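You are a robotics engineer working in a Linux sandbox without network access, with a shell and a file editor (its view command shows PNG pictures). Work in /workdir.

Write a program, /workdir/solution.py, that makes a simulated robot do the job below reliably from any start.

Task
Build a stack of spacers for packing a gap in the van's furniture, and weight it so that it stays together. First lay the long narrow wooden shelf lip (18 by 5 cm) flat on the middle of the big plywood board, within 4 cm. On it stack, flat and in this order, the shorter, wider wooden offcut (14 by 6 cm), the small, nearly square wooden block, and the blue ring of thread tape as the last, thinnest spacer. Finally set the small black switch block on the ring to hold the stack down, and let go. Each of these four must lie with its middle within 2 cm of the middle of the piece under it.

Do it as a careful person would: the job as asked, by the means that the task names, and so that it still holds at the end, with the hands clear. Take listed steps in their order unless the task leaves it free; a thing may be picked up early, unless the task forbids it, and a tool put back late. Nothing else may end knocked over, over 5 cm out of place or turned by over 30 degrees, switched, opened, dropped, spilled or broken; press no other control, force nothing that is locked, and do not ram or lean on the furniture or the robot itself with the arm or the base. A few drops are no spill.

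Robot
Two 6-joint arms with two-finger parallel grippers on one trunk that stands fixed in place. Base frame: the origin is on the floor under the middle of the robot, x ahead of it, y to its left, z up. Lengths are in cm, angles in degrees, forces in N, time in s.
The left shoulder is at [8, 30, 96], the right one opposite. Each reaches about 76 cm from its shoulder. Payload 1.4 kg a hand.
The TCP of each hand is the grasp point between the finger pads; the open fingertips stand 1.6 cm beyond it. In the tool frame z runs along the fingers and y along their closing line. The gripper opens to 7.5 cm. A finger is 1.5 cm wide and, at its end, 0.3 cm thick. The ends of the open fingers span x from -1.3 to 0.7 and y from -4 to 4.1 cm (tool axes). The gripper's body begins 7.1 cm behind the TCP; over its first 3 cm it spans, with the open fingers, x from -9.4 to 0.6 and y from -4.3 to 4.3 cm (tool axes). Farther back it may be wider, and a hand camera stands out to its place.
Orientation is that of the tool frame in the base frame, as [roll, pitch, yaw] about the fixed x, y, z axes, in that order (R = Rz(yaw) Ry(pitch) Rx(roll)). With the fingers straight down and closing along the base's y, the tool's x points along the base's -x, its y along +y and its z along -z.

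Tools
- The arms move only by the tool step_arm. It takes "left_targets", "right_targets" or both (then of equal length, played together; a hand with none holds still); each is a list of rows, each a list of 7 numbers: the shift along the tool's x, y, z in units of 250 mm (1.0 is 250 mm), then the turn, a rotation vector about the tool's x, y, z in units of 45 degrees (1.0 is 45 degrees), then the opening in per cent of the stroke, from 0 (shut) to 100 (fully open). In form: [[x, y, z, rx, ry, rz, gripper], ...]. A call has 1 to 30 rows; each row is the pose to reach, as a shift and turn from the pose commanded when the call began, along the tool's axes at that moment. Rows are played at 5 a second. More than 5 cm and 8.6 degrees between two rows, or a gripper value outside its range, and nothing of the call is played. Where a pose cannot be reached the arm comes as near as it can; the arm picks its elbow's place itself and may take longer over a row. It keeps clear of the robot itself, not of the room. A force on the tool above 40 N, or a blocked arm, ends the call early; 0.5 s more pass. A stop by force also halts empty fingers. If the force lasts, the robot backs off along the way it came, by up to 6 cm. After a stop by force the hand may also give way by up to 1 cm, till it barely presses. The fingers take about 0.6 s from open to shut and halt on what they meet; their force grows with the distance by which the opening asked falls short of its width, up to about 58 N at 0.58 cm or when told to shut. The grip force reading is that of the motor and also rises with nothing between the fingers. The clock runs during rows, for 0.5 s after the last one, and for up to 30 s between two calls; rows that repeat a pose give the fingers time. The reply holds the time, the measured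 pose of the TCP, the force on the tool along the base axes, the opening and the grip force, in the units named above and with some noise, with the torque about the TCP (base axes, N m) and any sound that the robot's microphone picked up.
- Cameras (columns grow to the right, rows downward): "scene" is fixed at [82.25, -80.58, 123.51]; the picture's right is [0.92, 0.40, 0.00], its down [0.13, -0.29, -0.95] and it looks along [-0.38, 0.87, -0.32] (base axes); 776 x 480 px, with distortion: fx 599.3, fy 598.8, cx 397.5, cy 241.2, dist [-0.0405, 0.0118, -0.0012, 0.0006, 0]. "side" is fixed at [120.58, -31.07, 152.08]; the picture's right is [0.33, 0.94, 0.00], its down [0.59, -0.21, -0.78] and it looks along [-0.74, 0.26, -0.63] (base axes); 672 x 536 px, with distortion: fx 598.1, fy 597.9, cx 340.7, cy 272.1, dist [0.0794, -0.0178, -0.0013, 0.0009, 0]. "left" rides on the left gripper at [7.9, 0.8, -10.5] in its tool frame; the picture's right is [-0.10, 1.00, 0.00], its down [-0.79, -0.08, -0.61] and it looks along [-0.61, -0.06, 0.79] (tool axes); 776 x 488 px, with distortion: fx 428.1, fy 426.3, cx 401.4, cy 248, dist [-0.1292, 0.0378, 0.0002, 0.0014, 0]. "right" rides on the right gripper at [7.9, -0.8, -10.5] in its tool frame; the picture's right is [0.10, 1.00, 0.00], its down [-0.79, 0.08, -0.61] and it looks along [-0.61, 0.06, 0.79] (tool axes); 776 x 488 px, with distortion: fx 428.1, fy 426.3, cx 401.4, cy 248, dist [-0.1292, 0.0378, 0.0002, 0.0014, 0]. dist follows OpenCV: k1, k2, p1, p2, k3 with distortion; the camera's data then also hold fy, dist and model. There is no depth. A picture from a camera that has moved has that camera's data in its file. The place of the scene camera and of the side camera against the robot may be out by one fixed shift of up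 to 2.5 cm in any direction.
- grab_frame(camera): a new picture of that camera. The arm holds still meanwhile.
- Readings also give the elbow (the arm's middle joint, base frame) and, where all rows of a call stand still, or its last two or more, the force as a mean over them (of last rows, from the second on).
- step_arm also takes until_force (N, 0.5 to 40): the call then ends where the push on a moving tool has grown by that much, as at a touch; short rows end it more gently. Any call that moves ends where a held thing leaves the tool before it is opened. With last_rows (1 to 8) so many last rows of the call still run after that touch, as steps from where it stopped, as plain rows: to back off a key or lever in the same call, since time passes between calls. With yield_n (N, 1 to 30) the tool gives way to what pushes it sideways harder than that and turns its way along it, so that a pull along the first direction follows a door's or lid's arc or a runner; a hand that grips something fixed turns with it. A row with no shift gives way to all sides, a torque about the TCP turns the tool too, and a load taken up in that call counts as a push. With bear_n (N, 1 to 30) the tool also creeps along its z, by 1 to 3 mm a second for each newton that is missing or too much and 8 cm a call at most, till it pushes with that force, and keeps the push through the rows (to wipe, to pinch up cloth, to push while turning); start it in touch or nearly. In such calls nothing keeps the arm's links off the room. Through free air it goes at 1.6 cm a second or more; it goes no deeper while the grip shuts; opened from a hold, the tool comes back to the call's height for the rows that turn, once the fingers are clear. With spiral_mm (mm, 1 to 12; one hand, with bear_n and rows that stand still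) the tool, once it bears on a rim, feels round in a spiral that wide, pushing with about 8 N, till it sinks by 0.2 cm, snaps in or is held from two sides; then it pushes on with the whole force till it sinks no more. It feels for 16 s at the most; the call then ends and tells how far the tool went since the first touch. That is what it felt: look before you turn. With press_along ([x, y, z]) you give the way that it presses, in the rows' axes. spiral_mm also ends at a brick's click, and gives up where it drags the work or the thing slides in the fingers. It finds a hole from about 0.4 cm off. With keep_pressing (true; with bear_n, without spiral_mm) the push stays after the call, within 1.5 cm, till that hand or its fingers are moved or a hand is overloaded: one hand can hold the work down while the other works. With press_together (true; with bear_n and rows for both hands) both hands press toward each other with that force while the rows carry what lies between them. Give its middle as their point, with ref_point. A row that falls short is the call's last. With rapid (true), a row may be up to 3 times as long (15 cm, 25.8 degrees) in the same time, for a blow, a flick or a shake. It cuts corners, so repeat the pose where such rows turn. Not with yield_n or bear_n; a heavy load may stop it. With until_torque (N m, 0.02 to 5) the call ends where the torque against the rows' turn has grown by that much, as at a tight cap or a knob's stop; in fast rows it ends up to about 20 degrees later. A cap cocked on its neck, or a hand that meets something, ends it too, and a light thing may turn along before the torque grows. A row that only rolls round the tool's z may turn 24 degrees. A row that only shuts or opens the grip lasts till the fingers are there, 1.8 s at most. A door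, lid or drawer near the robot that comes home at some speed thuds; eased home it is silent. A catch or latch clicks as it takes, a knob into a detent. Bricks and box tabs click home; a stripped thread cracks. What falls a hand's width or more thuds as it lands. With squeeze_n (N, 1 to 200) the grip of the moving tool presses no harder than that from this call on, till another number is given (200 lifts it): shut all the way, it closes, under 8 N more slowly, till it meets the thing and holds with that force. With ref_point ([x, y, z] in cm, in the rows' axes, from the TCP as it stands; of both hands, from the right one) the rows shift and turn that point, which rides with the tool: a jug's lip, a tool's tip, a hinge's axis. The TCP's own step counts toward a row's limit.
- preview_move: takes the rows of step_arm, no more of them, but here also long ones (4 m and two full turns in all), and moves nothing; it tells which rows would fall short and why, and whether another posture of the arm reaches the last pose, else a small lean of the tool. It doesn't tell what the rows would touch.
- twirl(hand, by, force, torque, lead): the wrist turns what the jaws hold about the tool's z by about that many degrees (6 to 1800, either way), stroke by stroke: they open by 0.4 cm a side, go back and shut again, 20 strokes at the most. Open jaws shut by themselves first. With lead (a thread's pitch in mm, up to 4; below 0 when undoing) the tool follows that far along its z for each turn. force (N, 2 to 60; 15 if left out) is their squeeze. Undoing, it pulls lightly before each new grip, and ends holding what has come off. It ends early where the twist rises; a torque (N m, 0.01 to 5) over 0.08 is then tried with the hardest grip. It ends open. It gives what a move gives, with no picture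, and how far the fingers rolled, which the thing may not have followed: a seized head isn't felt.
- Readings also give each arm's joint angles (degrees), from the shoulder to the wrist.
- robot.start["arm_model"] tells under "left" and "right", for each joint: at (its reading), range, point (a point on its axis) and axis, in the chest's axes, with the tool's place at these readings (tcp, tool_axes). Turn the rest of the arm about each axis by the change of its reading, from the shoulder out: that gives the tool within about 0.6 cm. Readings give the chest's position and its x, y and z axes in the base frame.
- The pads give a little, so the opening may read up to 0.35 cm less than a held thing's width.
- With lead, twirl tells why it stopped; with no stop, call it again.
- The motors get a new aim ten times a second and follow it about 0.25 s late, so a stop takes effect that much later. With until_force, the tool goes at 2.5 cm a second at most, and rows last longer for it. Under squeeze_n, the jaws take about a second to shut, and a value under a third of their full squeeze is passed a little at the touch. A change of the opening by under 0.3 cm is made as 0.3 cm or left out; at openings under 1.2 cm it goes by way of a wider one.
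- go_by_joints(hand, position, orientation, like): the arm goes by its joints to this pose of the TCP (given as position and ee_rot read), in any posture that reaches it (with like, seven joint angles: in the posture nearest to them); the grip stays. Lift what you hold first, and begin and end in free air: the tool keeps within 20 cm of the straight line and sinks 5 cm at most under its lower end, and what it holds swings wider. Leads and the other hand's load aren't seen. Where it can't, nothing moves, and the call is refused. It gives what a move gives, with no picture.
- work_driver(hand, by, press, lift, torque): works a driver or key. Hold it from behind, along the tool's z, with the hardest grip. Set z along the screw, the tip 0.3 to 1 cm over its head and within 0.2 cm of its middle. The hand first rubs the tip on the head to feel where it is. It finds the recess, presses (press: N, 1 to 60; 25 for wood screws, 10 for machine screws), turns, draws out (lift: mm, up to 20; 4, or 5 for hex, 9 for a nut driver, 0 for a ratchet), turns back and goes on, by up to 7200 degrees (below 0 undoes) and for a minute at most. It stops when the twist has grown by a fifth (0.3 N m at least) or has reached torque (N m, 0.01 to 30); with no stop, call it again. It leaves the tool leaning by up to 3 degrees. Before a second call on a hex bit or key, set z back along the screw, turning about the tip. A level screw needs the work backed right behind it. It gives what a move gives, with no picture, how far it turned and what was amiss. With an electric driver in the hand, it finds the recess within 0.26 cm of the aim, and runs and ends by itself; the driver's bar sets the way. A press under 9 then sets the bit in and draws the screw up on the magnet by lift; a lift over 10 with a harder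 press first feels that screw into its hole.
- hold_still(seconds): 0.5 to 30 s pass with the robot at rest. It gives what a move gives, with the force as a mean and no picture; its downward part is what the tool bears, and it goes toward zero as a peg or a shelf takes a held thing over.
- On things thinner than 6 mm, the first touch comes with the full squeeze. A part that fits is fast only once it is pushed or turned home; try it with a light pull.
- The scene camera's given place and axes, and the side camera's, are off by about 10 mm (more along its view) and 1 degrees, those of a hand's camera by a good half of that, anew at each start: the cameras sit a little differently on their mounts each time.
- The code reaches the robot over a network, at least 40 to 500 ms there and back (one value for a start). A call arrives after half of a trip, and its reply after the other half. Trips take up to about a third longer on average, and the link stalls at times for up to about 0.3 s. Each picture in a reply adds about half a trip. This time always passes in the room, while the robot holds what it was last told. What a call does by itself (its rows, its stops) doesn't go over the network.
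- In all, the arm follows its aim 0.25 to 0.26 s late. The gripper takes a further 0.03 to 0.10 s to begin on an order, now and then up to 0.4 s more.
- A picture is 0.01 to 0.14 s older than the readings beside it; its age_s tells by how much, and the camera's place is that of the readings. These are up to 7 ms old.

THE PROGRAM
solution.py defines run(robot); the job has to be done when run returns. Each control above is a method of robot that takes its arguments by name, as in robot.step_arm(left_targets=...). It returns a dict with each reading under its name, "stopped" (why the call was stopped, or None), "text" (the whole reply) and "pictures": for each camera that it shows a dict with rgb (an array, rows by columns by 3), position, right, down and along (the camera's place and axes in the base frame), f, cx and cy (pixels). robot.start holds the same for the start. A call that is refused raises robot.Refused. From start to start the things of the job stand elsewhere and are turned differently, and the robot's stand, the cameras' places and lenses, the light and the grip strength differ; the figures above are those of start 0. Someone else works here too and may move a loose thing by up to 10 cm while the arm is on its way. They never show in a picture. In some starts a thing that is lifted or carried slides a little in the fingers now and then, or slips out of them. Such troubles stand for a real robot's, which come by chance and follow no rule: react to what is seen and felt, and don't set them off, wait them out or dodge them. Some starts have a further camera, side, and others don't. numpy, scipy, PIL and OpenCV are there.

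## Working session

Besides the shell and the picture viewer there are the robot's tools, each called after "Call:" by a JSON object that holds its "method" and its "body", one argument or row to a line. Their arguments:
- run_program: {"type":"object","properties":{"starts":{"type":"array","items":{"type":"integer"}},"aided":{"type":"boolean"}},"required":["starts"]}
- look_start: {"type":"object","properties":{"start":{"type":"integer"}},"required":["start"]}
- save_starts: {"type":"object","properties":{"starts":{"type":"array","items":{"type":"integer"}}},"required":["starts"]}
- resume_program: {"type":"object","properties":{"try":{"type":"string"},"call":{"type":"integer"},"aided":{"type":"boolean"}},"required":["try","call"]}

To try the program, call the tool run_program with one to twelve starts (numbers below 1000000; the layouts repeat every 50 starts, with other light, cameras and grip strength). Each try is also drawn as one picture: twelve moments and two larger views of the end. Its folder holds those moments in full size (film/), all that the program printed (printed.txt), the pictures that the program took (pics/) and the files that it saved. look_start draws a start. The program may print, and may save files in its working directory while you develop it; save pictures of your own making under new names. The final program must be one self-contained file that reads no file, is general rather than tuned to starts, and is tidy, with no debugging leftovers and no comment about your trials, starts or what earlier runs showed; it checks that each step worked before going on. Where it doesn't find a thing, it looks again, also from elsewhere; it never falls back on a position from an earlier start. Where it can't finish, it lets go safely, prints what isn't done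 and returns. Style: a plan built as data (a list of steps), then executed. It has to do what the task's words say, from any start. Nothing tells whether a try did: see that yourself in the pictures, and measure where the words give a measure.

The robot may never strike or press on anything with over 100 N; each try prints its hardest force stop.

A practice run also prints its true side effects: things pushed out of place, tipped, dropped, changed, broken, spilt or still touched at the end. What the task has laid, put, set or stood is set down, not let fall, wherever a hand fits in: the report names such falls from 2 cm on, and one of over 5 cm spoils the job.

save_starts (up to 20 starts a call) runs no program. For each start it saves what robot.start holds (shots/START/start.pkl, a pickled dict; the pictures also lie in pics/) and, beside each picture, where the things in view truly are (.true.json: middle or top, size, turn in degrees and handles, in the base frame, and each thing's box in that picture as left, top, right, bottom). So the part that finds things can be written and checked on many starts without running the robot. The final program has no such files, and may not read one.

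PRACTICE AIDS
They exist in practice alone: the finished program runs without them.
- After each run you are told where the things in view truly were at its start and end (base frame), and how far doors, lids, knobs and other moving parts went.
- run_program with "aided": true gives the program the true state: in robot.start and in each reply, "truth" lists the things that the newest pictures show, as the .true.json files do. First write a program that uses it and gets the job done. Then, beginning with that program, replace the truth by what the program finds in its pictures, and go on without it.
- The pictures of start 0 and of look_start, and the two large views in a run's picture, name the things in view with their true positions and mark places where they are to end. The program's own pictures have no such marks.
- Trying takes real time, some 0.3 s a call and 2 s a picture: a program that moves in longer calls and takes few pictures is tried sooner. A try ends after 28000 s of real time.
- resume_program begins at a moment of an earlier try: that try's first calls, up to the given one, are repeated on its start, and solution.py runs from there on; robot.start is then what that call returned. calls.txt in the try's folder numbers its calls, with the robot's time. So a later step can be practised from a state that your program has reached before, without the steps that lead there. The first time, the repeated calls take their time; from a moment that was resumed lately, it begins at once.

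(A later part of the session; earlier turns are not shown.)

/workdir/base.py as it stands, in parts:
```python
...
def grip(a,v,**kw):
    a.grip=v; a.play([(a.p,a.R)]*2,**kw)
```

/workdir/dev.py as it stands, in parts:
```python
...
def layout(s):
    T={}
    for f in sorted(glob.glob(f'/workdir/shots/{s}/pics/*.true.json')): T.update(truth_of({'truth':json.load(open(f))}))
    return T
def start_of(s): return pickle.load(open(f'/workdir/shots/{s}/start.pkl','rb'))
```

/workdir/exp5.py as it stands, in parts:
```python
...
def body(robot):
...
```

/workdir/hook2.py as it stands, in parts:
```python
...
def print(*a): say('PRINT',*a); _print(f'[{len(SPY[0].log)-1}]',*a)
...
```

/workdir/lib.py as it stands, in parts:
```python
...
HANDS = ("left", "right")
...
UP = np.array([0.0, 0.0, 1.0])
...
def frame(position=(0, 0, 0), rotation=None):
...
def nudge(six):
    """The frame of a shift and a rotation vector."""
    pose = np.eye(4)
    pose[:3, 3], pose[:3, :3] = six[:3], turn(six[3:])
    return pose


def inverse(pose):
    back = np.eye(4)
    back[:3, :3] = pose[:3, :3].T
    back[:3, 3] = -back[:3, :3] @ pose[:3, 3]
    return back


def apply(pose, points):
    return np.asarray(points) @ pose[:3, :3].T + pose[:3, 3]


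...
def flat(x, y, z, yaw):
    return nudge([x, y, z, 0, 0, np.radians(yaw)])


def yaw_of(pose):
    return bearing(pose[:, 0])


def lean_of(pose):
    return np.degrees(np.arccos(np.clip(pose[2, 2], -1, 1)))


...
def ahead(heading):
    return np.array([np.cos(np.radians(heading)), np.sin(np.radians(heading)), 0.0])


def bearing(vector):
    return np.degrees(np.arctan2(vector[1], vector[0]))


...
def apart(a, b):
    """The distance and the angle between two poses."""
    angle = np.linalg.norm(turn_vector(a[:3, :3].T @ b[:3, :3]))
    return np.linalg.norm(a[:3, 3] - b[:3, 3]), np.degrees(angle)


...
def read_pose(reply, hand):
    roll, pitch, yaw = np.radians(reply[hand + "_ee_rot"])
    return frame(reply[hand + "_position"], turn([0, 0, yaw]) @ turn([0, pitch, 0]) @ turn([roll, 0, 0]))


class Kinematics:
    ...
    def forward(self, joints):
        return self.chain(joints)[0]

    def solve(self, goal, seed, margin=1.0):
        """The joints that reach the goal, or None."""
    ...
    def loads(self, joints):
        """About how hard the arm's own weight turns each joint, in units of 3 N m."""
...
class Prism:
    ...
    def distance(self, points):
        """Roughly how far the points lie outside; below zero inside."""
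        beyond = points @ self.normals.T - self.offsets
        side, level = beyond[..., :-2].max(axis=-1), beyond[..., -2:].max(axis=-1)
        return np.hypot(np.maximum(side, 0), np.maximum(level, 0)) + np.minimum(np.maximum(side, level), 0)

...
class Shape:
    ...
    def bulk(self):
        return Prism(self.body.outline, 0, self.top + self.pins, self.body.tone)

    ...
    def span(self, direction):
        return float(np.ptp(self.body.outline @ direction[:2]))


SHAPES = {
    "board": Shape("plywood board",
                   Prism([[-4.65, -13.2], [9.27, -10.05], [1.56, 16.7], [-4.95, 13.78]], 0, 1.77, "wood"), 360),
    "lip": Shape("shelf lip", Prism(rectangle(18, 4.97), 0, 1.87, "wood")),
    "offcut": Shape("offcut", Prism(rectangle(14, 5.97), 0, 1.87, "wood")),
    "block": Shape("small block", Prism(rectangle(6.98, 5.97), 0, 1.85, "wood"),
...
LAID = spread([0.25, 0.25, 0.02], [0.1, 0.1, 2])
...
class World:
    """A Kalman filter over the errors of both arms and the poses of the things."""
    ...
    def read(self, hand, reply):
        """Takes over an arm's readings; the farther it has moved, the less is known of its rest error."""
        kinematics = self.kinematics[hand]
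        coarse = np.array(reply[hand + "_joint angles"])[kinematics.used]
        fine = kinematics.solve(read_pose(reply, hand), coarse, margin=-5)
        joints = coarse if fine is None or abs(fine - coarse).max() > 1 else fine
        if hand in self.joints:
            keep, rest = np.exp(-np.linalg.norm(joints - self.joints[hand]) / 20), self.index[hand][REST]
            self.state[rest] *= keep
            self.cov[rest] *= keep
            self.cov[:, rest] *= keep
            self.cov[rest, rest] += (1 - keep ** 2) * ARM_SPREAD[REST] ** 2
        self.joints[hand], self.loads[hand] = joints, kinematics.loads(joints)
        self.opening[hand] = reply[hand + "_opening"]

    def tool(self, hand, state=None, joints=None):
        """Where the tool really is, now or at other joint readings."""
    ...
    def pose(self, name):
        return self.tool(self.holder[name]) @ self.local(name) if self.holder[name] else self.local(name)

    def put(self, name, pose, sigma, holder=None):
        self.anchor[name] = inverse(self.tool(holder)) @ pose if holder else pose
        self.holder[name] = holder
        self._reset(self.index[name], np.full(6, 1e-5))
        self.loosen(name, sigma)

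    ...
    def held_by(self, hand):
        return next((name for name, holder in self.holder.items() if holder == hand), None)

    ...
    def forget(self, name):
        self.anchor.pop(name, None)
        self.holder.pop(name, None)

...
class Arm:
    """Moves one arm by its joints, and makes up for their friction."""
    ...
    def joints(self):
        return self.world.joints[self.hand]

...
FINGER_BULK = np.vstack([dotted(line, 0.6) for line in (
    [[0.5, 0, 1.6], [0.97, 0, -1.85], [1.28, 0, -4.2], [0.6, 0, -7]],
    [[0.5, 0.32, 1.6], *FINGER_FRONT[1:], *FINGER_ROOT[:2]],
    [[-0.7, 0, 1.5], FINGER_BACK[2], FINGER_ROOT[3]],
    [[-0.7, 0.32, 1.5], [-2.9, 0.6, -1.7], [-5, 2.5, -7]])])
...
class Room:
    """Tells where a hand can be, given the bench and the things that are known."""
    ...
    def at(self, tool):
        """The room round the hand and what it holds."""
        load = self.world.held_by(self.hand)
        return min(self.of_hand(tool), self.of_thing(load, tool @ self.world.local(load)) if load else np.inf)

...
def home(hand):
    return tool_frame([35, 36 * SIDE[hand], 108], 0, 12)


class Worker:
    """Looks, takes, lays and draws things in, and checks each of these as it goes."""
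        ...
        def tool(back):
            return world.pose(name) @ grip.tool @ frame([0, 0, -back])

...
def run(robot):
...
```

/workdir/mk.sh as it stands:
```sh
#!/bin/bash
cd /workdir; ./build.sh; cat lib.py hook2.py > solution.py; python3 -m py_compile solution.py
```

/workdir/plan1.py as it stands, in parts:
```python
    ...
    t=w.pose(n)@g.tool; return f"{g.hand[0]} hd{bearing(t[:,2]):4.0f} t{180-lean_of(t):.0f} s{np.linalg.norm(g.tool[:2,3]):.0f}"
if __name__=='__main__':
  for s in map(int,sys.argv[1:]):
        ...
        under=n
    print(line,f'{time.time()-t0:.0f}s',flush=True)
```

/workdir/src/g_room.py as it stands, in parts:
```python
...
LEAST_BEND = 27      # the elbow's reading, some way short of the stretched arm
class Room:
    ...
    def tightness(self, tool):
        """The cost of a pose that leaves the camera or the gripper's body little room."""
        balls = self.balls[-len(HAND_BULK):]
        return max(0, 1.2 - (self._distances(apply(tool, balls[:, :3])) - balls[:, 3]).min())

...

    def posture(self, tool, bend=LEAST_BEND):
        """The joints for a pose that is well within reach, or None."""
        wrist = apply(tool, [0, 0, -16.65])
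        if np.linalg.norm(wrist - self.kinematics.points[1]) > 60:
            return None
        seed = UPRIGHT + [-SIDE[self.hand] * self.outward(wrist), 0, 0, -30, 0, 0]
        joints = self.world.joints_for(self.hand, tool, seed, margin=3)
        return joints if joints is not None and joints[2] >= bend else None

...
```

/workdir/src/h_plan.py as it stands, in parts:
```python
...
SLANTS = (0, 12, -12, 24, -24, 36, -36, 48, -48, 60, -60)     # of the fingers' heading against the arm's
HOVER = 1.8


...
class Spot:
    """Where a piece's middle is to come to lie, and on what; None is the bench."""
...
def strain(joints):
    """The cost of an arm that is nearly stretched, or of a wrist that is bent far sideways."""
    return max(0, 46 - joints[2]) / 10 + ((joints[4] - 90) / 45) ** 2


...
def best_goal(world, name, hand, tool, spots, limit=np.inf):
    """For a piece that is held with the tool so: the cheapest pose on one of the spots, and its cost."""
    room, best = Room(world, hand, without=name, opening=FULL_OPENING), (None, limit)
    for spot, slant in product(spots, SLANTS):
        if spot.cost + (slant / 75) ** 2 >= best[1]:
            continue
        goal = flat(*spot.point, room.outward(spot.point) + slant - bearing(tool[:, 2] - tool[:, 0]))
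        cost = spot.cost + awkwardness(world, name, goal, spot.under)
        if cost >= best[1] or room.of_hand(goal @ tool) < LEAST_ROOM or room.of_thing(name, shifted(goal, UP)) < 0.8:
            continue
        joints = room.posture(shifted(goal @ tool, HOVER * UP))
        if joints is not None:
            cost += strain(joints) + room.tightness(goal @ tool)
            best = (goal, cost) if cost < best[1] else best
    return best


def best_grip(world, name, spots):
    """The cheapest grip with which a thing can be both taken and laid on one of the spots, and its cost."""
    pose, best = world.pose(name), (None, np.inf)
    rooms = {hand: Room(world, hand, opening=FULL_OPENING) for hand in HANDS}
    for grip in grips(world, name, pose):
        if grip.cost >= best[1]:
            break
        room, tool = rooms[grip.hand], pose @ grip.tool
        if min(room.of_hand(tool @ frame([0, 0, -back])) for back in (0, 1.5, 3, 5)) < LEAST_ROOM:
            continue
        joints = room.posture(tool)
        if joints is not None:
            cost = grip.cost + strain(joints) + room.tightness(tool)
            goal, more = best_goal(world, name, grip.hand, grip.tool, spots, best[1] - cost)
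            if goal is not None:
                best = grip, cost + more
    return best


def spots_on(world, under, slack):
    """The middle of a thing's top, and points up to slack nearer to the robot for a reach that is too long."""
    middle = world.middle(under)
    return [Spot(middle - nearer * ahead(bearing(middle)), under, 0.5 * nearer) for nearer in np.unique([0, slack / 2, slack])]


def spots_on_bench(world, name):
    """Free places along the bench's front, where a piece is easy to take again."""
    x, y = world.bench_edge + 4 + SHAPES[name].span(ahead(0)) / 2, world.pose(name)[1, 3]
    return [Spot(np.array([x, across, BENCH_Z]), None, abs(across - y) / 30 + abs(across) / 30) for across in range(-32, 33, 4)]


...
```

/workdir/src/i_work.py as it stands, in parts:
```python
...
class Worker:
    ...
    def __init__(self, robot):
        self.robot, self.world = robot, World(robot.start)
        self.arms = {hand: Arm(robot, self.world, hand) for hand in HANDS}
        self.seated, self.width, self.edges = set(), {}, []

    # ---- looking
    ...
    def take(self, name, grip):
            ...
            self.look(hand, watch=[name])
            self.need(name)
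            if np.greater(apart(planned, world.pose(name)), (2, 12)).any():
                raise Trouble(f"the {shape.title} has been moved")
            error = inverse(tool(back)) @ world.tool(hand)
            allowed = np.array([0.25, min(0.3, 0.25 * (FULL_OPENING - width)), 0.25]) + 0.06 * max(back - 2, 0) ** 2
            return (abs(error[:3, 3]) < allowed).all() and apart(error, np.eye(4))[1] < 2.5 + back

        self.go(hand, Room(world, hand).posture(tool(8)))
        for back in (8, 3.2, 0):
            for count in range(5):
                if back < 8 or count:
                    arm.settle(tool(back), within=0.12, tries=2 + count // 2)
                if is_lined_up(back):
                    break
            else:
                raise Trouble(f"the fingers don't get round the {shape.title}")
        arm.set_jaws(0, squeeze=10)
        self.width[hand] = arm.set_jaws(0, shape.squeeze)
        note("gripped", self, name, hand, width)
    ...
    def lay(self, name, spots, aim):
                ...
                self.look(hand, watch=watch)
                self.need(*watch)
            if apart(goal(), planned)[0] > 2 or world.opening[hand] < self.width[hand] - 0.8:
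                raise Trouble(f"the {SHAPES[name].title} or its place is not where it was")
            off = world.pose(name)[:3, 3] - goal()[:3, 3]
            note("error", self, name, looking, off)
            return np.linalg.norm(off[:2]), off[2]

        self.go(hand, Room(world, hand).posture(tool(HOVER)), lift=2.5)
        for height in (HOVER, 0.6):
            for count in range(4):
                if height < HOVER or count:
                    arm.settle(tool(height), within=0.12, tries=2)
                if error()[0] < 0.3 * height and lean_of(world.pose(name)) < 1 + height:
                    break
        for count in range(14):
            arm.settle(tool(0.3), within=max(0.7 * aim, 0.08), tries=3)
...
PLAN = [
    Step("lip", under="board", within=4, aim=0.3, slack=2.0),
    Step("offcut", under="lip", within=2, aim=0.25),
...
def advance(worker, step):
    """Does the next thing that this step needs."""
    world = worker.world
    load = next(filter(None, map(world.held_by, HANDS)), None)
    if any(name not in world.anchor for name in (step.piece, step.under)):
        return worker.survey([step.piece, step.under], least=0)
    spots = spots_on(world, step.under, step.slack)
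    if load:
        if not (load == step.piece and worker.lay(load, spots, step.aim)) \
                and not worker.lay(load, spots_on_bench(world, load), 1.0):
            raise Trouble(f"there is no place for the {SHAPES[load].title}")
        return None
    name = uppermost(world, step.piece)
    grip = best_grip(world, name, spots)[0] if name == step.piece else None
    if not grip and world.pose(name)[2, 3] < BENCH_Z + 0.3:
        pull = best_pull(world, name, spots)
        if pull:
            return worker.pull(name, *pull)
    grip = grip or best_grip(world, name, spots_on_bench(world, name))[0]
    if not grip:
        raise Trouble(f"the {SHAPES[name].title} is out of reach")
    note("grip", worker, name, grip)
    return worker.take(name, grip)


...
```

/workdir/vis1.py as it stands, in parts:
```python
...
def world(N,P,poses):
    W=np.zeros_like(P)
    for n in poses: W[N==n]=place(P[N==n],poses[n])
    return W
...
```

```bash
cd /workdir && sed -i 's/return tool_frame(\[35, 36 \* SIDE\[hand\], 108\], 0, 12)/return tool_frame([37, 36 * SIDE[hand], 105], 0, 15)/' src/i_work.py && ./mk.sh && cat > mock.py <<'E'
from dev import *
import lib
from scipy.spatial.transform import Rotation as Ro
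class Mock:
    class Refused(Exception): pass
    def __init__(s,n,events=None):
        s.start=start_of(n); s.w=World(s.start); s.T=layout(n); s.calls=0; s.looks=0; s.worst=(9,None); s.events=events or (lambda m:None); s.rows=0
        for k,p in s.T.items(): s.w.put(k,p,LAID)
        s.w.bench_edge=s.T['ring'][0,3]-5
        s.cmd={h:read_pose(s.start,h) for h in HANDS}; s.aim={h:s.w.joints[h].copy() for h in HANDS}; s.stop=None
    def reply(s):
        r={'stopped':s.stop}; s.stop=None
        for h in HANDS:
            k=s.w.kinematics[h]; p=k.forward(s.w.joints[h]); j=np.zeros(7); j[k.used]=s.w.joints[h]
            r.update({h+'_position':p[:3,3],h+'_ee_rot':Ro.from_matrix(p[:3,:3]).as_euler('xyz',degrees=True),h+'_joint angles':j,h+'_opening':s.w.opening[h]})
        return r
    def drop(s,n):
        p=s.w.pose(n); z=90
        for o in s.w.anchor:
            if o!=n and not s.w.holder[o] and SHAPES[o].bulk.distance(apply(inverse(s.w.pose(o)),p[:3,3])*[1,1,0]+.5*UP)<0 and s.w.pose(o)[2,3]<p[2,3]: z=max(z,s.w.pose(o)[2,3]+SHAPES[o].top)
        s.w.put(n,flat(*p[:2,3],z,yaw_of(p)),LAID)
    def step_arm(s,left_targets=None,right_targets=None,**kw):
        h='left' if left_targets else 'right'; rows=np.array(left_targets or right_targets); w=s.w; k=w.kinematics[h]; s.calls+=1; base=s.cmd[h]; s.rows+=len(rows)
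        assert len(rows)<=30
        for r in rows:
            p=base@nudge(np.r_[r[:3]*25,np.radians(r[3:6]*45)]); d,a=apart(p,s.cmd[h]); assert d<=5 and a<=8.6,(d,a); s.cmd[h]=p
            j=k.solve(p,s.aim[h],margin=0); assert j is not None; s.aim[h]=j
            w.joints[h]=w.joints[h].clip(j-Arm.FRICTION,j+Arm.FRICTION); w.loads[h]=k.loads(w.joints[h])
            load=w.held_by(h); want=r[6]*.075
            if load and want>w.opening[h]+.1: s.drop(load)
            elif not load and want<w.opening[h]-.1:
                for n in SHAPES:
                    loc=inverse(w.pose(n))@w.tool(h)
                    if n!='board' and not w.holder[n] and SHAPES[n].body.distance(apply(loc,[0,0,1.0]))<.2 and abs(loc[2,3]-1.9)<1: w.put(n,w.pose(n),LAID,holder=h); w.opening[h]=SHAPES[n].span(loc[:,1])-.05; break
            if not w.held_by(h): w.opening[h]=want
            if w.opening[h]<1:
                tip=apply(w.tool(h),[1,0,-.6])
                for n in ('lip','offcut','block','ring','switch'):
                    for _ in range(200):
                        P=w.pose(n); pts=apply(inverse(P)@w.tool(h),FINGER_BULK[:14]); dd=SHAPES[n].body.distance(pts)
                        if dd.min()>0: break
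                        c=pts[dd.argmin()]; nrm=SHAPES[n].body.normals[:-2]; f=-nrm[(nrm@(inverse(P)@w.tool(h))[:3,2]).argmax()]
                        w.put(n,P@nudge(.03*np.r_[f,0,0,np.cross(c,f)[2]/29]),LAID)
            else:
                rm=Room(w,h).at(w.tool(h))
                if rm<s.worst[0] and s.calls>4: s.worst=(round(rm,2),s.calls)
            s.events(s)
            if s.stop: s.cmd[h]=k.forward(w.joints[h]); s.aim[h]=w.joints[h].copy(); break
        return s.reply()
def look(self,hand,watch=(),seek=()):
    m=self.robot; m.looks+=1; w=self.world; w.bench_edge=m.w.bench_edge-1.2
    for n in SHAPES:
        if (n in w.anchor and not w.holder[n]) or n in seek or (n in w.anchor and m.w.holder[n]):
            if n in w.anchor and apart(w.pose(n),m.w.pose(n))[0]>3 and not seek: w.forget(n)
            else: w.put(n,m.w.pose(n),LAID,holder=m.w.holder[n])
Worker.look=look
def note(kind,k,*a):
    if kind=='grip': t=k.world.pose(a[0])@a[1].tool; print(f' {a[0]}:{a[1].hand[0]}{bearing(t[:,2]):.0f}/{180-lean_of(t):.0f}',end='')
lib.note=note
if __name__=='__main__':
    for n in map(int,sys.argv[1:]):
        t0=time.time(); m=Mock(n); print(n,end=''); run(m); print('   calls',m.calls,'rows',m.rows,'looks',m.looks,'worst',m.worst,f'{time.time()-t0:.0f}s',flush=True)
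E
export OMP_NUM_THREADS=1; (python3 mock.py 2 6 11 > /tmp/p1.txt 2>&1 &  python3 mock.py 0 7 10 > /tmp/p2.txt 2>&1; wait); cat /tmp/p1.txt /tmp/p2.txt | cut -c1-200 | head -60
```

```text
2 lip:l17/43 offcut:r-0/43 block:r90/43 ring:r39/46 switch:l-0/49Not done: []
   calls 96 rows 674 looks 44 worst (np.float64(-0.14), 39) 7s
6 lip:l-3/46 offcut:r-0/52 block:l-0/58 ring:l-28/58 switch:l-0/58Not done: []
   calls 100 rows 774 looks 46 worst (np.float64(-0.2), 31) 23s
11 lip:l-66/39Trouble: the left arm can't reach there
 lip:l-66/39Trouble: the left arm can't reach there
 lip:l-66/39Trouble: the left arm can't reach there
 lip:l-66/39Trouble: the left arm can't reach there
 lip:l-66/39Trouble: the left arm can't reach there
 lip:l-66/39Trouble: the left arm can't reach there
 lip:l-66/39Trouble: the left arm can't reach there
 lip:l-66/39Trouble: the left arm can't reach there
 lip:l-66/39Trouble: the left arm can't reach there
 lip:l-66/39Trouble: the left arm can't reach there
 lip:l-66/39Trouble: the left arm can't reach there
 lip:l-66/39Trouble: the left arm can't reach there
 lip:l-66/39Trouble: the left arm can't reach there
 lip:l-66/39Trouble: the left arm can't reach there
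 lip:l-66/39Trouble: the left arm can't reach there
 lip:l-66/39Trouble: the left arm can't reach there
 lip:l-66/39Trouble: the left arm can't reach there
 lip:l-66/39Trouble: the left arm can't reach there
 lip:l-66/39Trouble: the left arm can't reach there
 lip:l-66/39Trouble: the left arm can't reach there
 lip:l-66/39Trouble: the left arm can't reach there
 lip:l-66/39Trouble: the left arm can't reach there
 lip:l-66/39Trouble: the left arm can't reach there
 lip:l-66/39Trouble: the left arm can't reach there
 lip:l-66/39Trouble: the left arm can't reach there
 lip:l-66/39Trouble: the left arm can't reach there
 lip:l-66/39Trouble: the left arm can't reach there
 lip:l-66/39Trouble: the left arm can't reach there
 lip:l-66/39Trouble: the left arm can't reach there
 lip:l-66/39Trouble: the left arm can't reach there
 lip:l-66/39Trouble: the left arm can't reach there
 lip:l-66/39Trouble: the left arm can't reach there
 lip:l-66/39Trouble: the left arm can't reach there
 lip:l-66/39Trouble: the left arm can't reach there
 lip:l-66/39Trouble: the left arm can't reach there
 lip:l-66/39Trouble: the left arm can't reach there
 lip:l-66/39Trouble: the left arm can't reach there
 lip:l-66/39Trouble: the left arm can't reach there
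Not done: ['lip', 'offcut', 'block', 'ring', 'switch']
   calls 18 rows 244 looks 6 worst (np.float64(2.42), 16) 74s
0 lip:l36/52 offcut:r-0/49 block:r0/55 ring:r28/58 switch:r-0/58Not done: []
   calls 89 rows 639 looks 44 worst (np.float64(-0.12), 85) 13s
7 lip:l46/43 offcut:r-0/49 block:r-0/58 ring:r33/58 switch:l-0/68Not done: []
   calls 99 rows 771 looks 46 worst (np.float64(-0.18), 95) 22s
10 lip:l-41/46 offcut:r-0/52 block:l-0/58 ring:l-28/58 switch:l-0/58Not done: []
   calls 90 rows 648 looks 44 worst (np.float64(-0.19), 38) 13s
```

```bash
cd /workdir && python3 - <<'E'
s=open('src/h_plan.py').read()
a=s.index('def spots_on(');b=s.index('def spots_on_bench')
s=s[:a]+'''def spots_on(world, under, slack):
    """The middle of a thing's top; where that is at the end of the arms' reach, a point up to slack nearer."""
    middle = world.middle(under)
    reach = min(np.linalg.norm((middle - arm.points[0])[:2]) for arm in world.kinematics.values())
    return [Spot(middle - np.clip(reach - EASY_REACH, 0, slack) * ahead(bearing(middle)), under)]


'''+s[b:]
s=s.replace("HOVER = 1.8\n","HOVER, APPROACH, EASY_REACH = 1.8, 7.5, 61.5\n")
s=s.replace("def best_grip(world, name, spots):","def best_grip(world, name, spots, failed=()):")
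s=s.replace('''        if joints is not None:
            cost = grip.cost + strain(joints) + room.tightness(tool)
''','''        if joints is not None and room.posture(tool @ frame([0, 0, -APPROACH]), margin=5) is not None:
            cost = grip.cost + strain(joints) + room.tightness(tool)
            cost += sum(other.hand == grip.hand and apart(other.tool, grip.tool)[1] < 7 for other in failed)
''')
open('src/h_plan.py','w').write(s)
s=open('src/g_room.py').read()
s=s.replace("def posture(self, tool, bend=LEAST_BEND):","def posture(self, tool, margin=3):").replace("seed, margin=3)","seed, margin)").replace("joints[2] >= bend","joints[2] >= LEAST_BEND")
open('src/g_room.py','w').write(s)
s=open('src/i_work.py').read()
s=s.replace("posture(tool(8)))\n        for back in (8, 3.2, 0):","posture(tool(APPROACH), margin=1))\n        for back in (APPROACH, 3.2, 0):").replace("if back < 8 or count","if back < APPROACH or count")
s=s.replace("posture(tool(HOVER)), lift","posture(tool(HOVER), margin=1), lift")
s=s.replace("self.seated, self.width, self.edges = set(), {}, []","self.seated, self.width, self.edges = set(), {}, []\n        self.tried = {name: [] for name in SHAPES}")
s=s.replace("grip = best_grip(world, name, spots)[0] if","grip = best_grip(world, name, spots, worker.tried[name])[0] if").replace("spots_on_bench(world, name))[0]","spots_on_bench(world, name), worker.tried[name])[0]")
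s=s.replace('''    note("grip", worker''','''    worker.tried[name].append(grip)
    note("grip", worker''').replace("slack=2.0","slack=2.2")
open('src/i_work.py','w').write(s)
E
./mk.sh; export OMP_NUM_THREADS=1; (python3 mock.py 11 17 28 > /tmp/p1.txt 2>&1 &  python3 mock.py 7 20 13 > /tmp/p2.txt 2>&1; wait); cat /tmp/p1.txt /tmp/p2.txt | cut -c1-200 | uniq | head -30
```

```text
11 lip:l-55/39 offcut:r-0/46 block:r90/46 ring:r36/52 switch:l-0/58Not done: []
   calls 102 rows 763 looks 46 worst (np.float64(-0.12), 82) 15s
17 lip:l-54/39 offcut:r-0/46 block:r90/46 ring:r36/52 switch:l-0/58Not done: []
   calls 102 rows 756 looks 46 worst (np.float64(-0.12), 82) 16s
28 lip:l47/39 offcut:r-0/46 block:r90/46 ring:r36/52 switch:l-0/58Not done: []
   calls 103 rows 794 looks 46 worst (np.float64(-0.12), 83) 15s
7 lip:l33/52 offcut:r-0/46 block:r0/55 ring:r33/58 switch:r-0/58Not done: []
   calls 99 rows 705 looks 46 worst (np.float64(-0.12), 78) 14s
20 lip:l-56/43 offcut:r-0/49 block:r0/55 ring:r33/58 switch:r-0/58Not done: []
   calls 101 rows 716 looks 46 worst (np.float64(-0.18), 31) 14s
13 lip:l26/52 offcut:r-0/46 block:r90/46 ring:r36/52 switch:l-0/58Not done: []
   calls 102 rows 764 looks 46 worst (np.float64(-0.12), 82) 16s
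```

Call:
{"method": "run_program", "body": {
  "starts": [2,0,7],
  "aided": true
}}

```text
start 2: the program ran to its end; ended at 79 s after 34 calls; force stops 0; side effects: shelf lip is still touched; shelf lip doesn't lie flat; picture: runs/011_start2/film.png
truly, at the start (base frame, cm): shelf lip middle [44.2, 35.7, 90.9], turned -163.0 degrees; plywood offcut middle [55.7, -1.8, 90.9], turned 42.0 degrees; bamboo offcut middle [45.5, -32.0, 90.9], turned 180.0 degrees; mounting block middle [43.0, -12.0, 90.9], turned 90.0 degrees; thread tape middle [43.0, 0.0, 90.8], turned 90.0 degrees; switch block middle [43.0, 12.0, 91.5], turned 90.0 degrees; first pronged nut middle [43.0, -12.0, 92.5], slid to 0.0 (shut 0.0, open 0.8); battery lead middle [66.5, 65.1, 90.9], turned -90.0 degrees; strip fuse middle [67.0, 37.0, 90.6], turned -93.0 degrees; relays drawer middle [58.5, -9.3, 74.8], slid to 0.0 (shut 0.0, open 36.8); battery lead middle [70.5, 65.1, 90.9], turned -90.0 degrees; wire connector middle [67.0, -12.0, 90.8], turned -60.0 degrees; strip fuse middle [71.0, 37.0, 90.6], turned -93.0 degrees; pliers drawer middle [58.8, -57.8, 76.5], slid to 0.0 (shut 0.0, open 36.8); wire connector middle [70.0, -16.0, 90.8], turned -100.0 degrees; battery lead middle [74.5, 65.1, 90.9], turned -90.0 degrees
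truly, at the end (base frame, cm): shelf lip middle [37.0, 36.0, 104.0], turned 180.0 degrees; plywood offcut middle [55.7, -1.8, 90.9], turned 42.0 degrees; bamboo offcut middle [45.5, -32.0, 90.9], turned 180.0 degrees; mounting block middle [43.0, -12.0, 90.9], turned 90.0 degrees; thread tape middle [43.0, 0.0, 90.8], turned 90.0 degrees; switch block middle [43.0, 12.0, 91.5], turned 90.0 degrees; first pronged nut middle [43.0, -12.0, 92.5], slid to 0.0 (shut 0.0, open 0.8); strip fuse middle [67.0, 37.0, 90.6], turned -93.0 degrees; strip fuse middle [71.0, 37.0, 90.6], turned -93.0 degrees; test probe middle [71.5, 24.5, 90.5], turned 180.0 degrees; cable lug middle [75.0, 34.9, 90.7], turned -75.0 degrees; wire connector middle [67.0, -12.0, 90.8], turned -60.0 degrees; wire connector middle [70.0, -16.0, 90.8], turned -100.0 degrees; puck light middle [68.0, -60.0, 90.8], turned -90.0 degrees; pliers drawer middle [58.8, -57.8, 76.5], slid to 0.0 (shut 0.0, open 36.8); test probe middle [71.5, 17.5, 90.5], turned -180.0 degrees
truly, parts that move: first pronged nut slides from 0 (shut) to 8 (open) mm: 0 at the start, 0 to 0 on the way, 0 at the end; relays drawer slides from 0 (shut) to 368 (open) mm: 0 at the start, 0 to 0 on the way, 0 at the end; pliers drawer slides from 0 (shut) to 368 (open) mm: 0 at the start, 0 to 0 on the way, 0 at the end
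[32] Trouble: there is no place for the shelf lip
[32] Trouble: there is no place for the shelf lip
[32] Trouble: there is no place for the shelf lip
[32] Trouble: there is no place for the shelf lip
[32] Trouble: there is no place for the shelf lip
[32] Trouble: there is no place for the shelf lip
[32] Trouble: there is no place for the shelf lip
[32] Trouble: there is no place for the shelf lip
[32] Trouble: there is no place for the shelf lip
[32] Trouble: there is no place for the shelf lip
[32] Trouble: there is no place for the shelf lip
[32] Trouble: there is no place for the shelf lip
[32] Trouble: there is no place for the shelf lip
[32] Trouble: there is no place for the shelf lip
[32] Trouble: there is no place for the shelf lip
[32] Trouble: there is no place for the shelf lip
[32] Trouble: there is no place for the shelf lip
[32] Trouble: there is no place for the shelf lip
[32] Trouble: there is no place for the shelf lip
[32] Trouble: there is no place for the shelf lip
[32] Trouble: there is no place for the shelf lip
[32] Trouble: there is no place for the shelf lip
[32] Trouble: there is no place for the shelf lip
[32] Trouble: there is no place for the shelf lip
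[32] Trouble: there is no place for the shelf lip
[32] Trouble: there is no place for the shelf lip
[32] Trouble: there is no place for the shelf lip
[32] Trouble: there is no place for the shelf lip
[32] Trouble: there is no place for the shelf lip
[32] Trouble: there is no place for the shelf lip
[32] Trouble: there is no place for the shelf lip
[32] Trouble: there is no place for the shelf lip
[32] Trouble: there is no place for the shelf lip
[32] Trouble: there is no place for the shelf lip
[32] Trouble: there is no place for the shelf lip
[32] Trouble: there is no place for the shelf lip
[32] Trouble: there is no place for the shelf lip
[32] Trouble: there is no place for the shelf lip
[32] Trouble: there is no place for the shelf lip
[34] Not done: ['lip', 'offcut', 'block', 'ring', 'switch']

start 0: the program ran to its end; ended at 93 s after 39 calls; force stops 0; side effects: shelf lip is still touched; shelf lip doesn't lie flat; picture: runs/011_start0/film.png
truly, at the start (base frame, cm): shelf lip middle [55.1, 29.1, 90.9], turned -144.0 degrees; plywood offcut middle [65.7, -6.8, 90.9], turned 42.0 degrees; bamboo offcut middle [60.7, -37.7, 90.9], turned 180.0 degrees; mounting block middle [53.0, -17.0, 90.9], turned 90.0 degrees; thread tape middle [53.0, -5.0, 90.8], turned 90.0 degrees; switch block middle [53.0, 7.0, 91.5], turned 90.0 degrees; first pronged nut middle [53.0, -17.0, 92.5], slid to 0.0 (shut 0.0, open 0.8); relays drawer middle [68.5, -14.3, 74.8], slid to 0.0 (shut 0.0, open 36.8); strip fuse middle [77.0, 32.0, 90.6], turned -93.0 degrees; wire connector middle [77.0, -17.0, 90.8], turned -60.0 degrees; wire connector middle [80.0, -21.0, 90.8], turned -100.0 degrees; strip fuse middle [81.0, 32.0, 90.6], turned -93.0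 degrees; main bench second door middle [51.9, 34.2, 48.4], turned to 0.0 degrees (shut 0.0, open 105.0); test probe middle [81.5, 19.5, 90.5], turned 180.0 degrees
truly, at the end (base frame, cm): shelf lip middle [43.2, 35.9, 101.8], turned 180.0 degrees; plywood offcut middle [65.7, -6.8, 90.9], turned 42.0 degrees; bamboo offcut middle [60.7, -37.7, 90.9], turned 180.0 degrees; mounting block middle [53.0, -17.0, 90.9], turned 90.0 degrees; thread tape middle [53.0, -5.0, 90.8], turned 90.0 degrees; switch block middle [53.0, 7.0, 91.5], turned 90.0 degrees; first pronged nut middle [53.0, -17.0, 92.5], slid to 0.0 (shut 0.0, open 0.8); strip fuse middle [77.0, 32.0, 90.6], turned -93.0 degrees
truly, parts that move: first pronged nut slides from 0 (shut) to 8 (open) mm: 0 at the start, 0 to 0 on the way, 0 at the end; relays drawer slides from 0 (shut) to 368 (open) mm: 0 at the start, 0 to 0 on the way, 0 at the end; main bench second door turns from 0 (shut) to 105 (open) degrees: 0 at the start, 0 to 0 on the way, 0 at the end
[34] Trouble: the left arm can't reach there
[35] Trouble: there is no place for the shelf lip
[36] Trouble: there is no place for the shelf lip
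[36] Trouble: there is no place for the shelf lip
[36] Trouble: there is no place for the shelf lip
[36] Trouble: there is no place for the shelf lip
[36] Trouble: there is no place for the shelf lip
[36] Trouble: there is no place for the shelf lip
[36] Trouble: there is no place for the shelf lip
[36] Trouble: there is no place for the shelf lip
[36] Trouble: there is no place for the shelf lip
[36] Trouble: there is no place for the shelf lip
[36] Trouble: there is no place for the shelf lip
[36] Trouble: there is no place for the shelf lip
[36] Trouble: there is no place for the shelf lip
[36] Trouble: there is no place for the shelf lip
[36] Trouble: there is no place for the shelf lip
[36] Trouble: there is no place for the shelf lip
[36] Trouble: there is no place for the shelf lip
[36] Trouble: there is no place for the shelf lip
[36] Trouble: there is no place for the shelf lip
[36] Trouble: there is no place for the shelf lip
[36] Trouble: there is no place for the shelf lip
[36] Trouble: there is no place for the shelf lip
[36] Trouble: there is no place for the shelf lip
[36] Trouble: there is no place for the shelf lip
[36] Trouble: there is no place for the shelf lip
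[36] Trouble: there is no place for the shelf lip
[36] Trouble: there is no place for the shelf lip
[36] Trouble: there is no place for the shelf lip
[36] Trouble: there is no place for the shelf lip
[36] Trouble: there is no place for the shelf lip
[36] Trouble: there is no place for the shelf lip
[36] Trouble: there is no place for the shelf lip
[36] Trouble: there is no place for the shelf lip
[36] Trouble: there is no place for the shelf lip
[36] Trouble: there is no place for the shelf lip
[36] Trouble: there is no place for the shelf lip
[36] Trouble: there is no place for the shelf lip
[39] Not done: ['lip', 'offcut', 'block', 'ring', 'switch']

start 7: the program ran to its end; ended at 2056 s after 809 calls; force stops 0; side effects: none; picture: runs/011_start7/film.png
truly, at the start (base frame, cm): shelf lip middle [64.3, 31.8, 90.9], turned 76.0 degrees; plywood offcut middle [65.7, -1.8, 90.9], turned 42.0 degrees; bamboo offcut middle [62.7, -28.6, 90.9], turned 180.0 degrees; mounting block middle [53.0, -12.0, 90.9], turned 90.0 degrees; thread tape middle [53.0, 0.0, 90.8], turned 90.0 degrees; switch block middle [53.0, 12.0, 91.5], turned 90.0 degrees; first pronged nut middle [53.0, -12.0, 92.5], slid to 0.0 (shut 0.0, open 0.8); strip fuse middle [77.0, 37.0, 90.6], turned -93.0 degrees; relays drawer middle [68.5, -9.3, 74.8], slid to 0.0 (shut 0.0, open 36.8); wire connector middle [77.0, -12.0, 90.8], turned -60.0 degrees; pliers drawer middle [68.8, -57.8, 76.5], slid to 0.0 (shut 0.0, open 36.8); strip fuse middle [81.0, 37.0, 90.6], turned -93.0 degrees; insulating tape middle [77.0, 9.0, 90.9], turned -90.0 degrees; wire connector middle [80.0, -16.0, 90.8], turned -100.0 degrees; main bench second door middle [51.9, 39.2, 48.4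], turned to 0.0 degrees (shut 0.0, open 105.0); test probe middle [81.5, 24.5, 90.5], turned 180.0 degrees
truly, at the end (base frame, cm): shelf lip middle [64.3, -1.4, 92.7], turned -40.0 degrees; plywood offcut middle [65.8, -1.8, 90.9], turned 42.0 degrees; bamboo offcut middle [64.3, -1.3, 94.6], turned -142.0 degrees; mounting block middle [62.2, -0.1, 96.5], turned 131.0 degrees; thread tape middle [52.7, 19.7, 90.8], turned 109.0 degrees; switch block middle [53.0, 7.8, 91.5], turned 65.0 degrees; strip fuse middle [77.0, 37.0, 90.6], turned -93.0 degrees; first pronged nut middle [62.2, -0.1, 98.1], slid to 0.0 (shut 0.0, open 0.8)
truly, parts that move: first pronged nut slides from 0 (shut) to 8 (open) mm: 0 at the start, 0 to 0 on the way, 0 at the end; relays drawer slides from 0 (shut) to 368 (open) mm: 0 at the start, 0 to 0 on the way, 0 at the end; pliers drawer slides from 0 (shut) to 368 (open) mm: 0 at the start, 0 to 0 on the way, 0 at the end; main bench second door turns from 0 (shut) to 105 (open) degrees: 0 at the start, 0 to 0 on the way, 0 at the end
[233] Trouble: I can't find the plywood board
[250] Trouble: I can't find the plywood board
[267] Trouble: I can't find the plywood board
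[284] Trouble: I can't find the plywood board
[301] Trouble: I can't find the plywood board
[318] Trouble: I can't find the plywood board
[335] Trouble: I can't find the plywood board
[352] Trouble: I can't find the plywood board
[425] Trouble: I can't find the plywood board
[475] Trouble: I can't find the plywood board
[540] Trouble: the fingers don't get round the switch block
[658] Trouble: the tape ring doesn't come to its place
[663] Trouble: the small block is no longer where it was
[683] Trouble: I can't find the small block
[700] Trouble: I can't find the small block
[717] Trouble: I can't find the small block
[734] Trouble: I can't find the small block
[751] Trouble: I can't find the small block
[806] Trouble: the small block has been moved
[809] Not done: ['block', 'ring', 'switch']
```

```bash
cd /workdir; grep -v "no place" runs/011_start2/notes.txt | cut -c1-210; echo; grep -v "no place" runs/011_start0/notes.txt | cut -c1-210; echo; head -100 runs/011_start7/notes.txt | cut -c1-200
```

```text
3 4s look l   |  
6 9s look r *  |  
9 17s look l  boa1.00/40 lip0.94/31 off1.00/18 rin0.90/11 swi0.73/9 |  
15 38s look r * boa1.00/36 lip1.00/7 off0.98/28 rin0.85/11 |  
15 38s GRIP lip left at [44.25 35.87 90.  ] yaw 17 hd 17 tilt 43 short 0.4 edge 37.1
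21 54s look l  boa0.96/9 lip1.00/33 | lip=33/33 
24 58s look l  boa0.56/4 lip0.94/46 | lip=43/46 N45/46 T44/46 
27 62s look l  lip0.91/51 | lip=39/52 N47/51 T47/51 
29 67s gripped lip 4.95 of 4.97
32 71s look l  boa0.96/7 lip0.93/49 | lip=46/49 S45/49 
34 78s PRINT Not done: ['lip', 'offcut', 'block', 'ring', 'switch']
34 78s END board [55.88 -1.76 90.  ] lean 0.0
34 78s END lip [ 36.56  35.97 103.21] lean 28.4
34 78s END offcut [ 45.74 -32.07  90.  ] lean 0.0
34 78s END ring [43.14  0.01 90.  ] lean 0.0
34 78s END switch [43.05 12.03 90.  ] lean 0.0

3 4s look l   |  
6 8s look r   |  
9 16s look l  boa1.00/43 lip1.00/29 off1.00/21 blo1.00/15 rin0.94/10 swi0.92/8 |  
14 36s look r  boa1.00/36 lip1.00/15 off1.00/17 blo1.00/20 rin0.80/11 swi0.99/8 |  
14 36s GRIP lip left at [55.1  29.17 90.  ] yaw 36 hd 36 tilt 46 short 7.2 edge 46.1
19 49s look l  boa0.96/8 lip0.91/28 | lip=25/28 N27/28 T27/28 
21 52s look l  boa0.48/3 lip0.80/31 | lip=25/31 N24/31 T22/32 
23 54s look l  lip0.93/34 | lip=26/35 N26/35 T32/34 
25 57s look l  lip0.82/36 | lip=29/36 N29/35 T30/34 
27 62s gripped lip 4.95 of 4.97
30 65s look l  lip0.89/23 | lip=20/23 S21/23 
34 74s look l  boa0.97/39 lip0.95/25 off0.93/27 blo0.87/33 rin1.00/39 swi0.88/13 | lip=15/23 S23/25 boa=38/39 
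34 74s   seen lip [-0.3   0.51  0.55] lean 4.4  true [63.8 -5.8] 91.6 tilt 4
34 74s PRINT Trouble: the left arm can't reach there
39 93s PRINT Not done: ['lip', 'offcut', 'block', 'ring', 'switch']
39 93s END board [65.62 -6.97 90.  ] lean 0.0
39 93s END lip [ 42.85  35.94 100.96] lean 23.4
39 93s END offcut [ 60.51 -37.94  90.  ] lean 0.0
39 93s END block [ 52.85 -17.15  90.  ] lean 0.0
39 93s END ring [52.86 -5.12 90.  ] lean 0.0
39 93s END switch [52.81  6.94 89.99] lean 0.0

3 4s look l   |  
6 8s look r   |  
9 16s look l  boa0.99/43 off0.99/21 rin0.94/11 swi0.84/9 |  
14 34s look r  boa1.00/36 off0.96/23 rin0.85/10 lip0.98/20 blo1.00/17 |  
19 50s look l  boa0.95/35 lip0.94/70 | lip=66/70 N65/70 T65/70 
32 77s look l  boa1.00/43 off1.00/21 rin0.96/11 swi0.91/9 blo1.00/11 lip1.00/19 |  
32 77s GRIP lip left at [60.88 34.3  90.  ] yaw 51 hd 51 tilt 43 short 7.1 edge 46.2
36 90s look l  lip0.95/29 | lip=27/29 
39 93s look l  lip0.95/32 | lip=25/31 N31/32 T29/32 
42 97s look l  lip0.94/35 | lip=30/35 N33/35 T33/35 
44 101s gripped lip 4.96 of 4.97
47 104s look l  lip0.92/23 | lip=21/23 S20/23 
52 116s look l  boa0.86/51 off0.94/24 rin1.00/37 swi1.00/13 blo0.84/34 lip0.98/23 | lip=23/23 boa=44/51 N45/51 T45/51 
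52 116s   seen lip [-0.09  0.46  0.74] lean 1.1  true [64.1 -1. ] 92.3 tilt 1
55 118s look l  boa0.94/45 off0.84/24 rin0.99/37 swi0.99/17 blo0.87/34 lip0.99/23 | lip=23/23 boa=42/45 N42/44 T42/44 
55 118s   seen lip [-0.11  0.13  0.14] lean 0.6  true [64.  -1.3] 91.8 tilt 1
56 120s   felt lip [ 0.02 -0.02  0.02] lean 0.2 
56 120s   felt lip [ 0.02 -0.02  0.02] lean 0.2 
57 120s look l  boa0.94/44 off0.82/23 rin0.98/38 swi0.94/17 blo0.88/34 lip0.98/23 | lip=23/23 boa=41/44 N43/44 T41/43 
57 120s   seen lip [ 0.06 -0.01  0.03] lean 0.1  true [64.2 -1.4] 91.8 tilt 0
57 120s RELEASE lip left
61 126s look l  boa0.94/53 off0.97/21 rin0.99/31 swi0.69/5 blo0.85/30 lip0.89/31 | boa=50/53 N50/53 T49/53 lip=28/31 N28/31 T29/31 
61 126s GRIP offcut right at [ 62.58 -28.41  89.99] yaw -0 hd -0 tilt 46 short 5.7 edge 46.2
66 136s look r  boa0.80/25 off0.94/29 blo0.99/18 lip1.00/21 | off=27/29 N27/29 T29/29 
69 139s look r  boa1.00/21 off0.91/32 blo0.98/8 lip1.00/17 | off=29/32 N29/32 T30/32 
71 142s look r  boa1.00/20 off0.96/31 lip0.99/14 | off=30/31 
73 146s gripped offcut 5.95 of 5.97
76 149s look r  boa0.96/20 off0.96/27 blo1.00/13 lip0.96/20 | off=26/27 
80 155s look r  boa0.95/37 off0.91/27 rin0.99/26 swi0.75/11 lip0.94/46 | off=24/27 S25/26 lip=43/46 N42/46 T43/46 
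80 155s   seen offcut [-0.09 -0.34  1.23] lean 1.0  true [64.2 -1.8] 94.7 tilt 1
83 157s look r  boa0.95/41 off0.80/27 rin0.99/30 swi0.80/10 lip0.90/44 | off=21/27 S18/19 lip=40/44 N38/43 T42/44 
83 157s   seen offcut [ 0.06 -0.21  0.21] lean 0.4  true [64.4 -1.7] 93.9 tilt 1
86 160s look r  boa0.95/36 off0.96/27 rin1.00/24 swi0.81/10 lip0.96/46 | off=26/27 lip=44/46 N44/46 T43/45 
86 160s   seen offcut [ 0.09 -0.01  1.15] lean 0.6  true [64.4 -1.5] 94.7 tilt 1
89 164s   felt offcut [ 0.04 -0.1   0.02] lean 0.2 
89 164s   felt offcut [ 0.04 -0.1   0.02] lean 0.2 
90 164s look r  boa0.80/41 off0.79/27 rin0.92/32 swi0.80/11 blo0.39/4 lip0.99/44 | off=20/27 S18/27 lip=38/43 N41/44 T43/44 
90 164s   seen offcut [-0.08  0.1   0.06] lean 0.3  true [64.2 -1.3] 93.7 tilt 0
90 164s RELEASE offcut right
94 169s look r  boa0.83/35 off0.95/32 rin0.98/22 swi0.71/15 lip0.96/38 | off=30/32 N30/32 T30/32 lip=36/38 N36/38 T37/38 
94 169s GRIP block right at [ 52.79 -11.81  90.  ] yaw 90 hd -0 tilt 58 short 0.8 edge 46.2
97 174s look r  boa0.85/26 off0.96/12 rin1.00/20 blo0.90/34 lip0.96/26 | blo=31/34 N31/34 T26/35 
100 177s look r  boa0.94/30 off0.79/10 rin0.81/24 blo0.88/44 lip0.93/24 | blo=38/44 N40/43 T40/43 
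103 179s look r  boa0.87/27 off1.00/9 rin0.85/24 blo0.91/42 lip0.99/22 | blo=38/42 N39/42 T40/42 
106 183s look r  boa0.89/10 off0.86/6 rin0.85/15 blo0.94/31 lip0.69/20 | off=3/8 N5/6 blo=26/30 N28/31 T29/31 
108 185s look r  boa0.98/10 off0.85/6 rin0.85/14 blo0.86/43 lip0.77/12 | blo=26/30 N26/30 T37/43 
112 189s look r  boa0.79/14 off0.60/5 rin0.96/14 blo0.88/30 lip0.89/21 | blo=26/30 N26/29 T27/29 
114 192s gripped block 6.94 of 6.98
117 195s look r  boa0.92/23 off0.84/5 rin1.00/22 blo0.90/29 lip1.00/18 | blo=26/29 S32/36 
121 202s look r  boa0.81/9 off0.80/44 blo0.88/29 lip0.96/51 | blo=25/29 S25/29 off=35/44 N36/44 T27/52 
121 202s   seen block [-0.22  0.01  1.61] lean 1.5  true [64.1 -1.1] 97.1 tilt 3
124 204s look r  boa0.73/13 off0.95/51 blo0.93/29 lip0.95/55 | blo=27/29 S26/29 off=48/51 N47/50 T46/51 
124 204s   seen block [ 0.01 -0.08  0.57] lean 0.3  true [64.3 -1.2] 96.1 tilt 1
126 207s   felt block [0.06 0.01 0.11] lean 0.1 
127 208s   felt block [ 0.11 -0.01  0.12] lean 0.6 
128 208s look r  boa0.73/16 off0.88/47 rin1.00/3 blo0.90/28 lip0.96/60 | blo=26/28 S26/28 off=42/47 N43/47 T43/48 
128 208s   seen block [0.12 0.01 0.08] lean 0.7  true [64.4 -1.1] 95.6 tilt 1
128 208s RELEASE block right
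132 214s look r  boa0.97/10 off0.96/21 swi0.76/7 blo0.64/43 lip0.90/32 | off=19/20 blo=28/43 N23/43 T28/45 
132 214s GRIP ring right at [52.89  0.1  90.  ] yaw 0 hd 33 tilt 58 short 0.8 edge 46.2
135 222s look r  boa0.96/38 off0.98/15 rin0.99/21 swi0.93/14 blo0.91/8 lip0.94/30 | rin=21/21 swi=8/14 N13/14 
138 225s look r  boa0.97/37 off0.87/14 rin0.95/24 swi0.89/12 blo0.88/5 lip0.98/29 | rin=23/24 
141 228s look r  boa1.00/23 off0.89/12 rin0.99/20 swi0.96/11 blo0.88/6 lip0.96/22 | rin=20/20 
143 233s gripped ring 5.31 of 5.41
146 236s look r  boa0.97/42 off1.00/15 rin0.99/14 swi0.93/14 blo0.99/6 lip0.93/20 | rin=14/14 
150 242s look r  boa0.95/11 rin0.92/14 blo0.87/40 lip0.98/6 | rin=13/14 blo=34/40 N34/39 T30/38 
150 242s   seen ring [-0.07  0.1   1.88] lean 0.4  true [64.5 -0.9] 100.3 tilt 0
152 244s look r  boa0.85/16 off0.89/5 rin0.97/14 blo0.94/53 lip0.89/21 | rin=14/14 blo=50/53 N50/53 T48/55 
152 244s   seen ring [-0.07 -0.07  0.58] lean 0.4  true [64.5 -1.1] 98.9 tilt 1
156 248s   felt ring [0.02 0.22 0.03] lean 0.5 
157 250s   felt ring [ 0.11 -0.05 -0.04] lean 0.5 
161 254s   felt ring [ 0.09 -0.    0.08] lean 0.3 
162 255s   felt ring [ 0.15 -0.01  0.07] lean 0.5 
166 259s   felt ring [ 0.13  0.16 -0.02] lean 0.5 
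166 259s   felt ring [ 0.13  0.16 -0.02] lean 0.5 
170 263s   felt ring [0.05 0.12 0.06] lean 0.4 
171 264s   felt ring [-0.04  0.13 -0.01] lean 0.2 
174 268s   felt ring [0.05 0.01 0.1 ] lean 0.1 
175 269s   felt ring [-0.05  0.03  0.06] lean 0.3 
176 269s look r  boa1.00/15 off0.98/7 rin1.00/14 blo0.89/49 lip0.89/24 | rin=14/14 blo=43/49 N44/49 T46/48 
176 269s   seen ring [-0.   -0.1   0.03] lean 0.3  true [64.6 -1.1] 98.4 tilt 0
179 272s   felt ring [0.06 0.03 0.04] lean 0.3 
180 273s   felt ring [0.09 0.07 0.04] lean 0.4 
184 277s   felt ring [0.06 0.06 0.04] lean 0.3 
185 278s   felt ring [0.15 0.04 0.05] lean 0.6 
189 282s   felt ring [0.05 0.07 0.05] lean 0.3 
190 283s   felt ring [0.05 0.06 0.03] lean 0.5 
191 283s look r  boa1.00/15 off0.98/7 rin0.98/14 blo0.92/49 lip0.87/24 | rin=14/14 blo=45/49 N45/49 T46/48 
191 283s   seen ring [ 0.09 -0.05  0.03] lean 0.5  true [64.7 -1. ] 98.4 tilt 0
191 283s RELEASE ring right
195 289s look r  boa0.98/17 off0.98/6 rin0.95/22 blo0.98/38 lip0.85/21 | rin=15/23 N11/22 T21/22 blo=37/38 
195 289s GRIP switch left at [53.18 12.36 89.99] yaw 91 hd 1 tilt 68 short 1.0 edge 46.2
200 301s look l  boa0.97/32 off0.81/21 rin0.97/6 swi0.95/19 blo0.81/11 lip0.93/17 | swi=14/19 N17/19 T18/19 
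203 304s look l  boa0.57/61 off0.70/22 rin0.47/4 swi0.93/24 blo0.88/9 lip0.73/18 | boa=35/60 N36/60 T22/48 swi=22/24 N22/24 T22/24 
206 307s look l  boa0.61/46 off0.72/24 rin0.47/4 swi0.75/24 blo0.61/9 lip0.67/18 | boa=24/61 N32/61 T28/47 off=18/24 N20/24 T19/24 swi=14/24 N15/24 T18/24 
209 311s look l  off0.50/36 swi0.61/29 blo0.85/6 | boa=6/38 N6/38 T11/38 off=12/20 N12/20 T10/18 swi=15/29 N18/29 T14/29 lip=8/15 N9/16 T10/19 LOST ['board', 'lip']
211 323s gripped switch 5.45 of 5.46
214 327s look l  off0.61/35 rin0.81/11 swi0.80/16 blo0.87/14 | swi=13/16 S13/16 
219 342s look r  off0.97/14 rin0.86/11 swi0.68/8 blo0.95/14 lip0.91/17 |  
222 351s look r   |  
```

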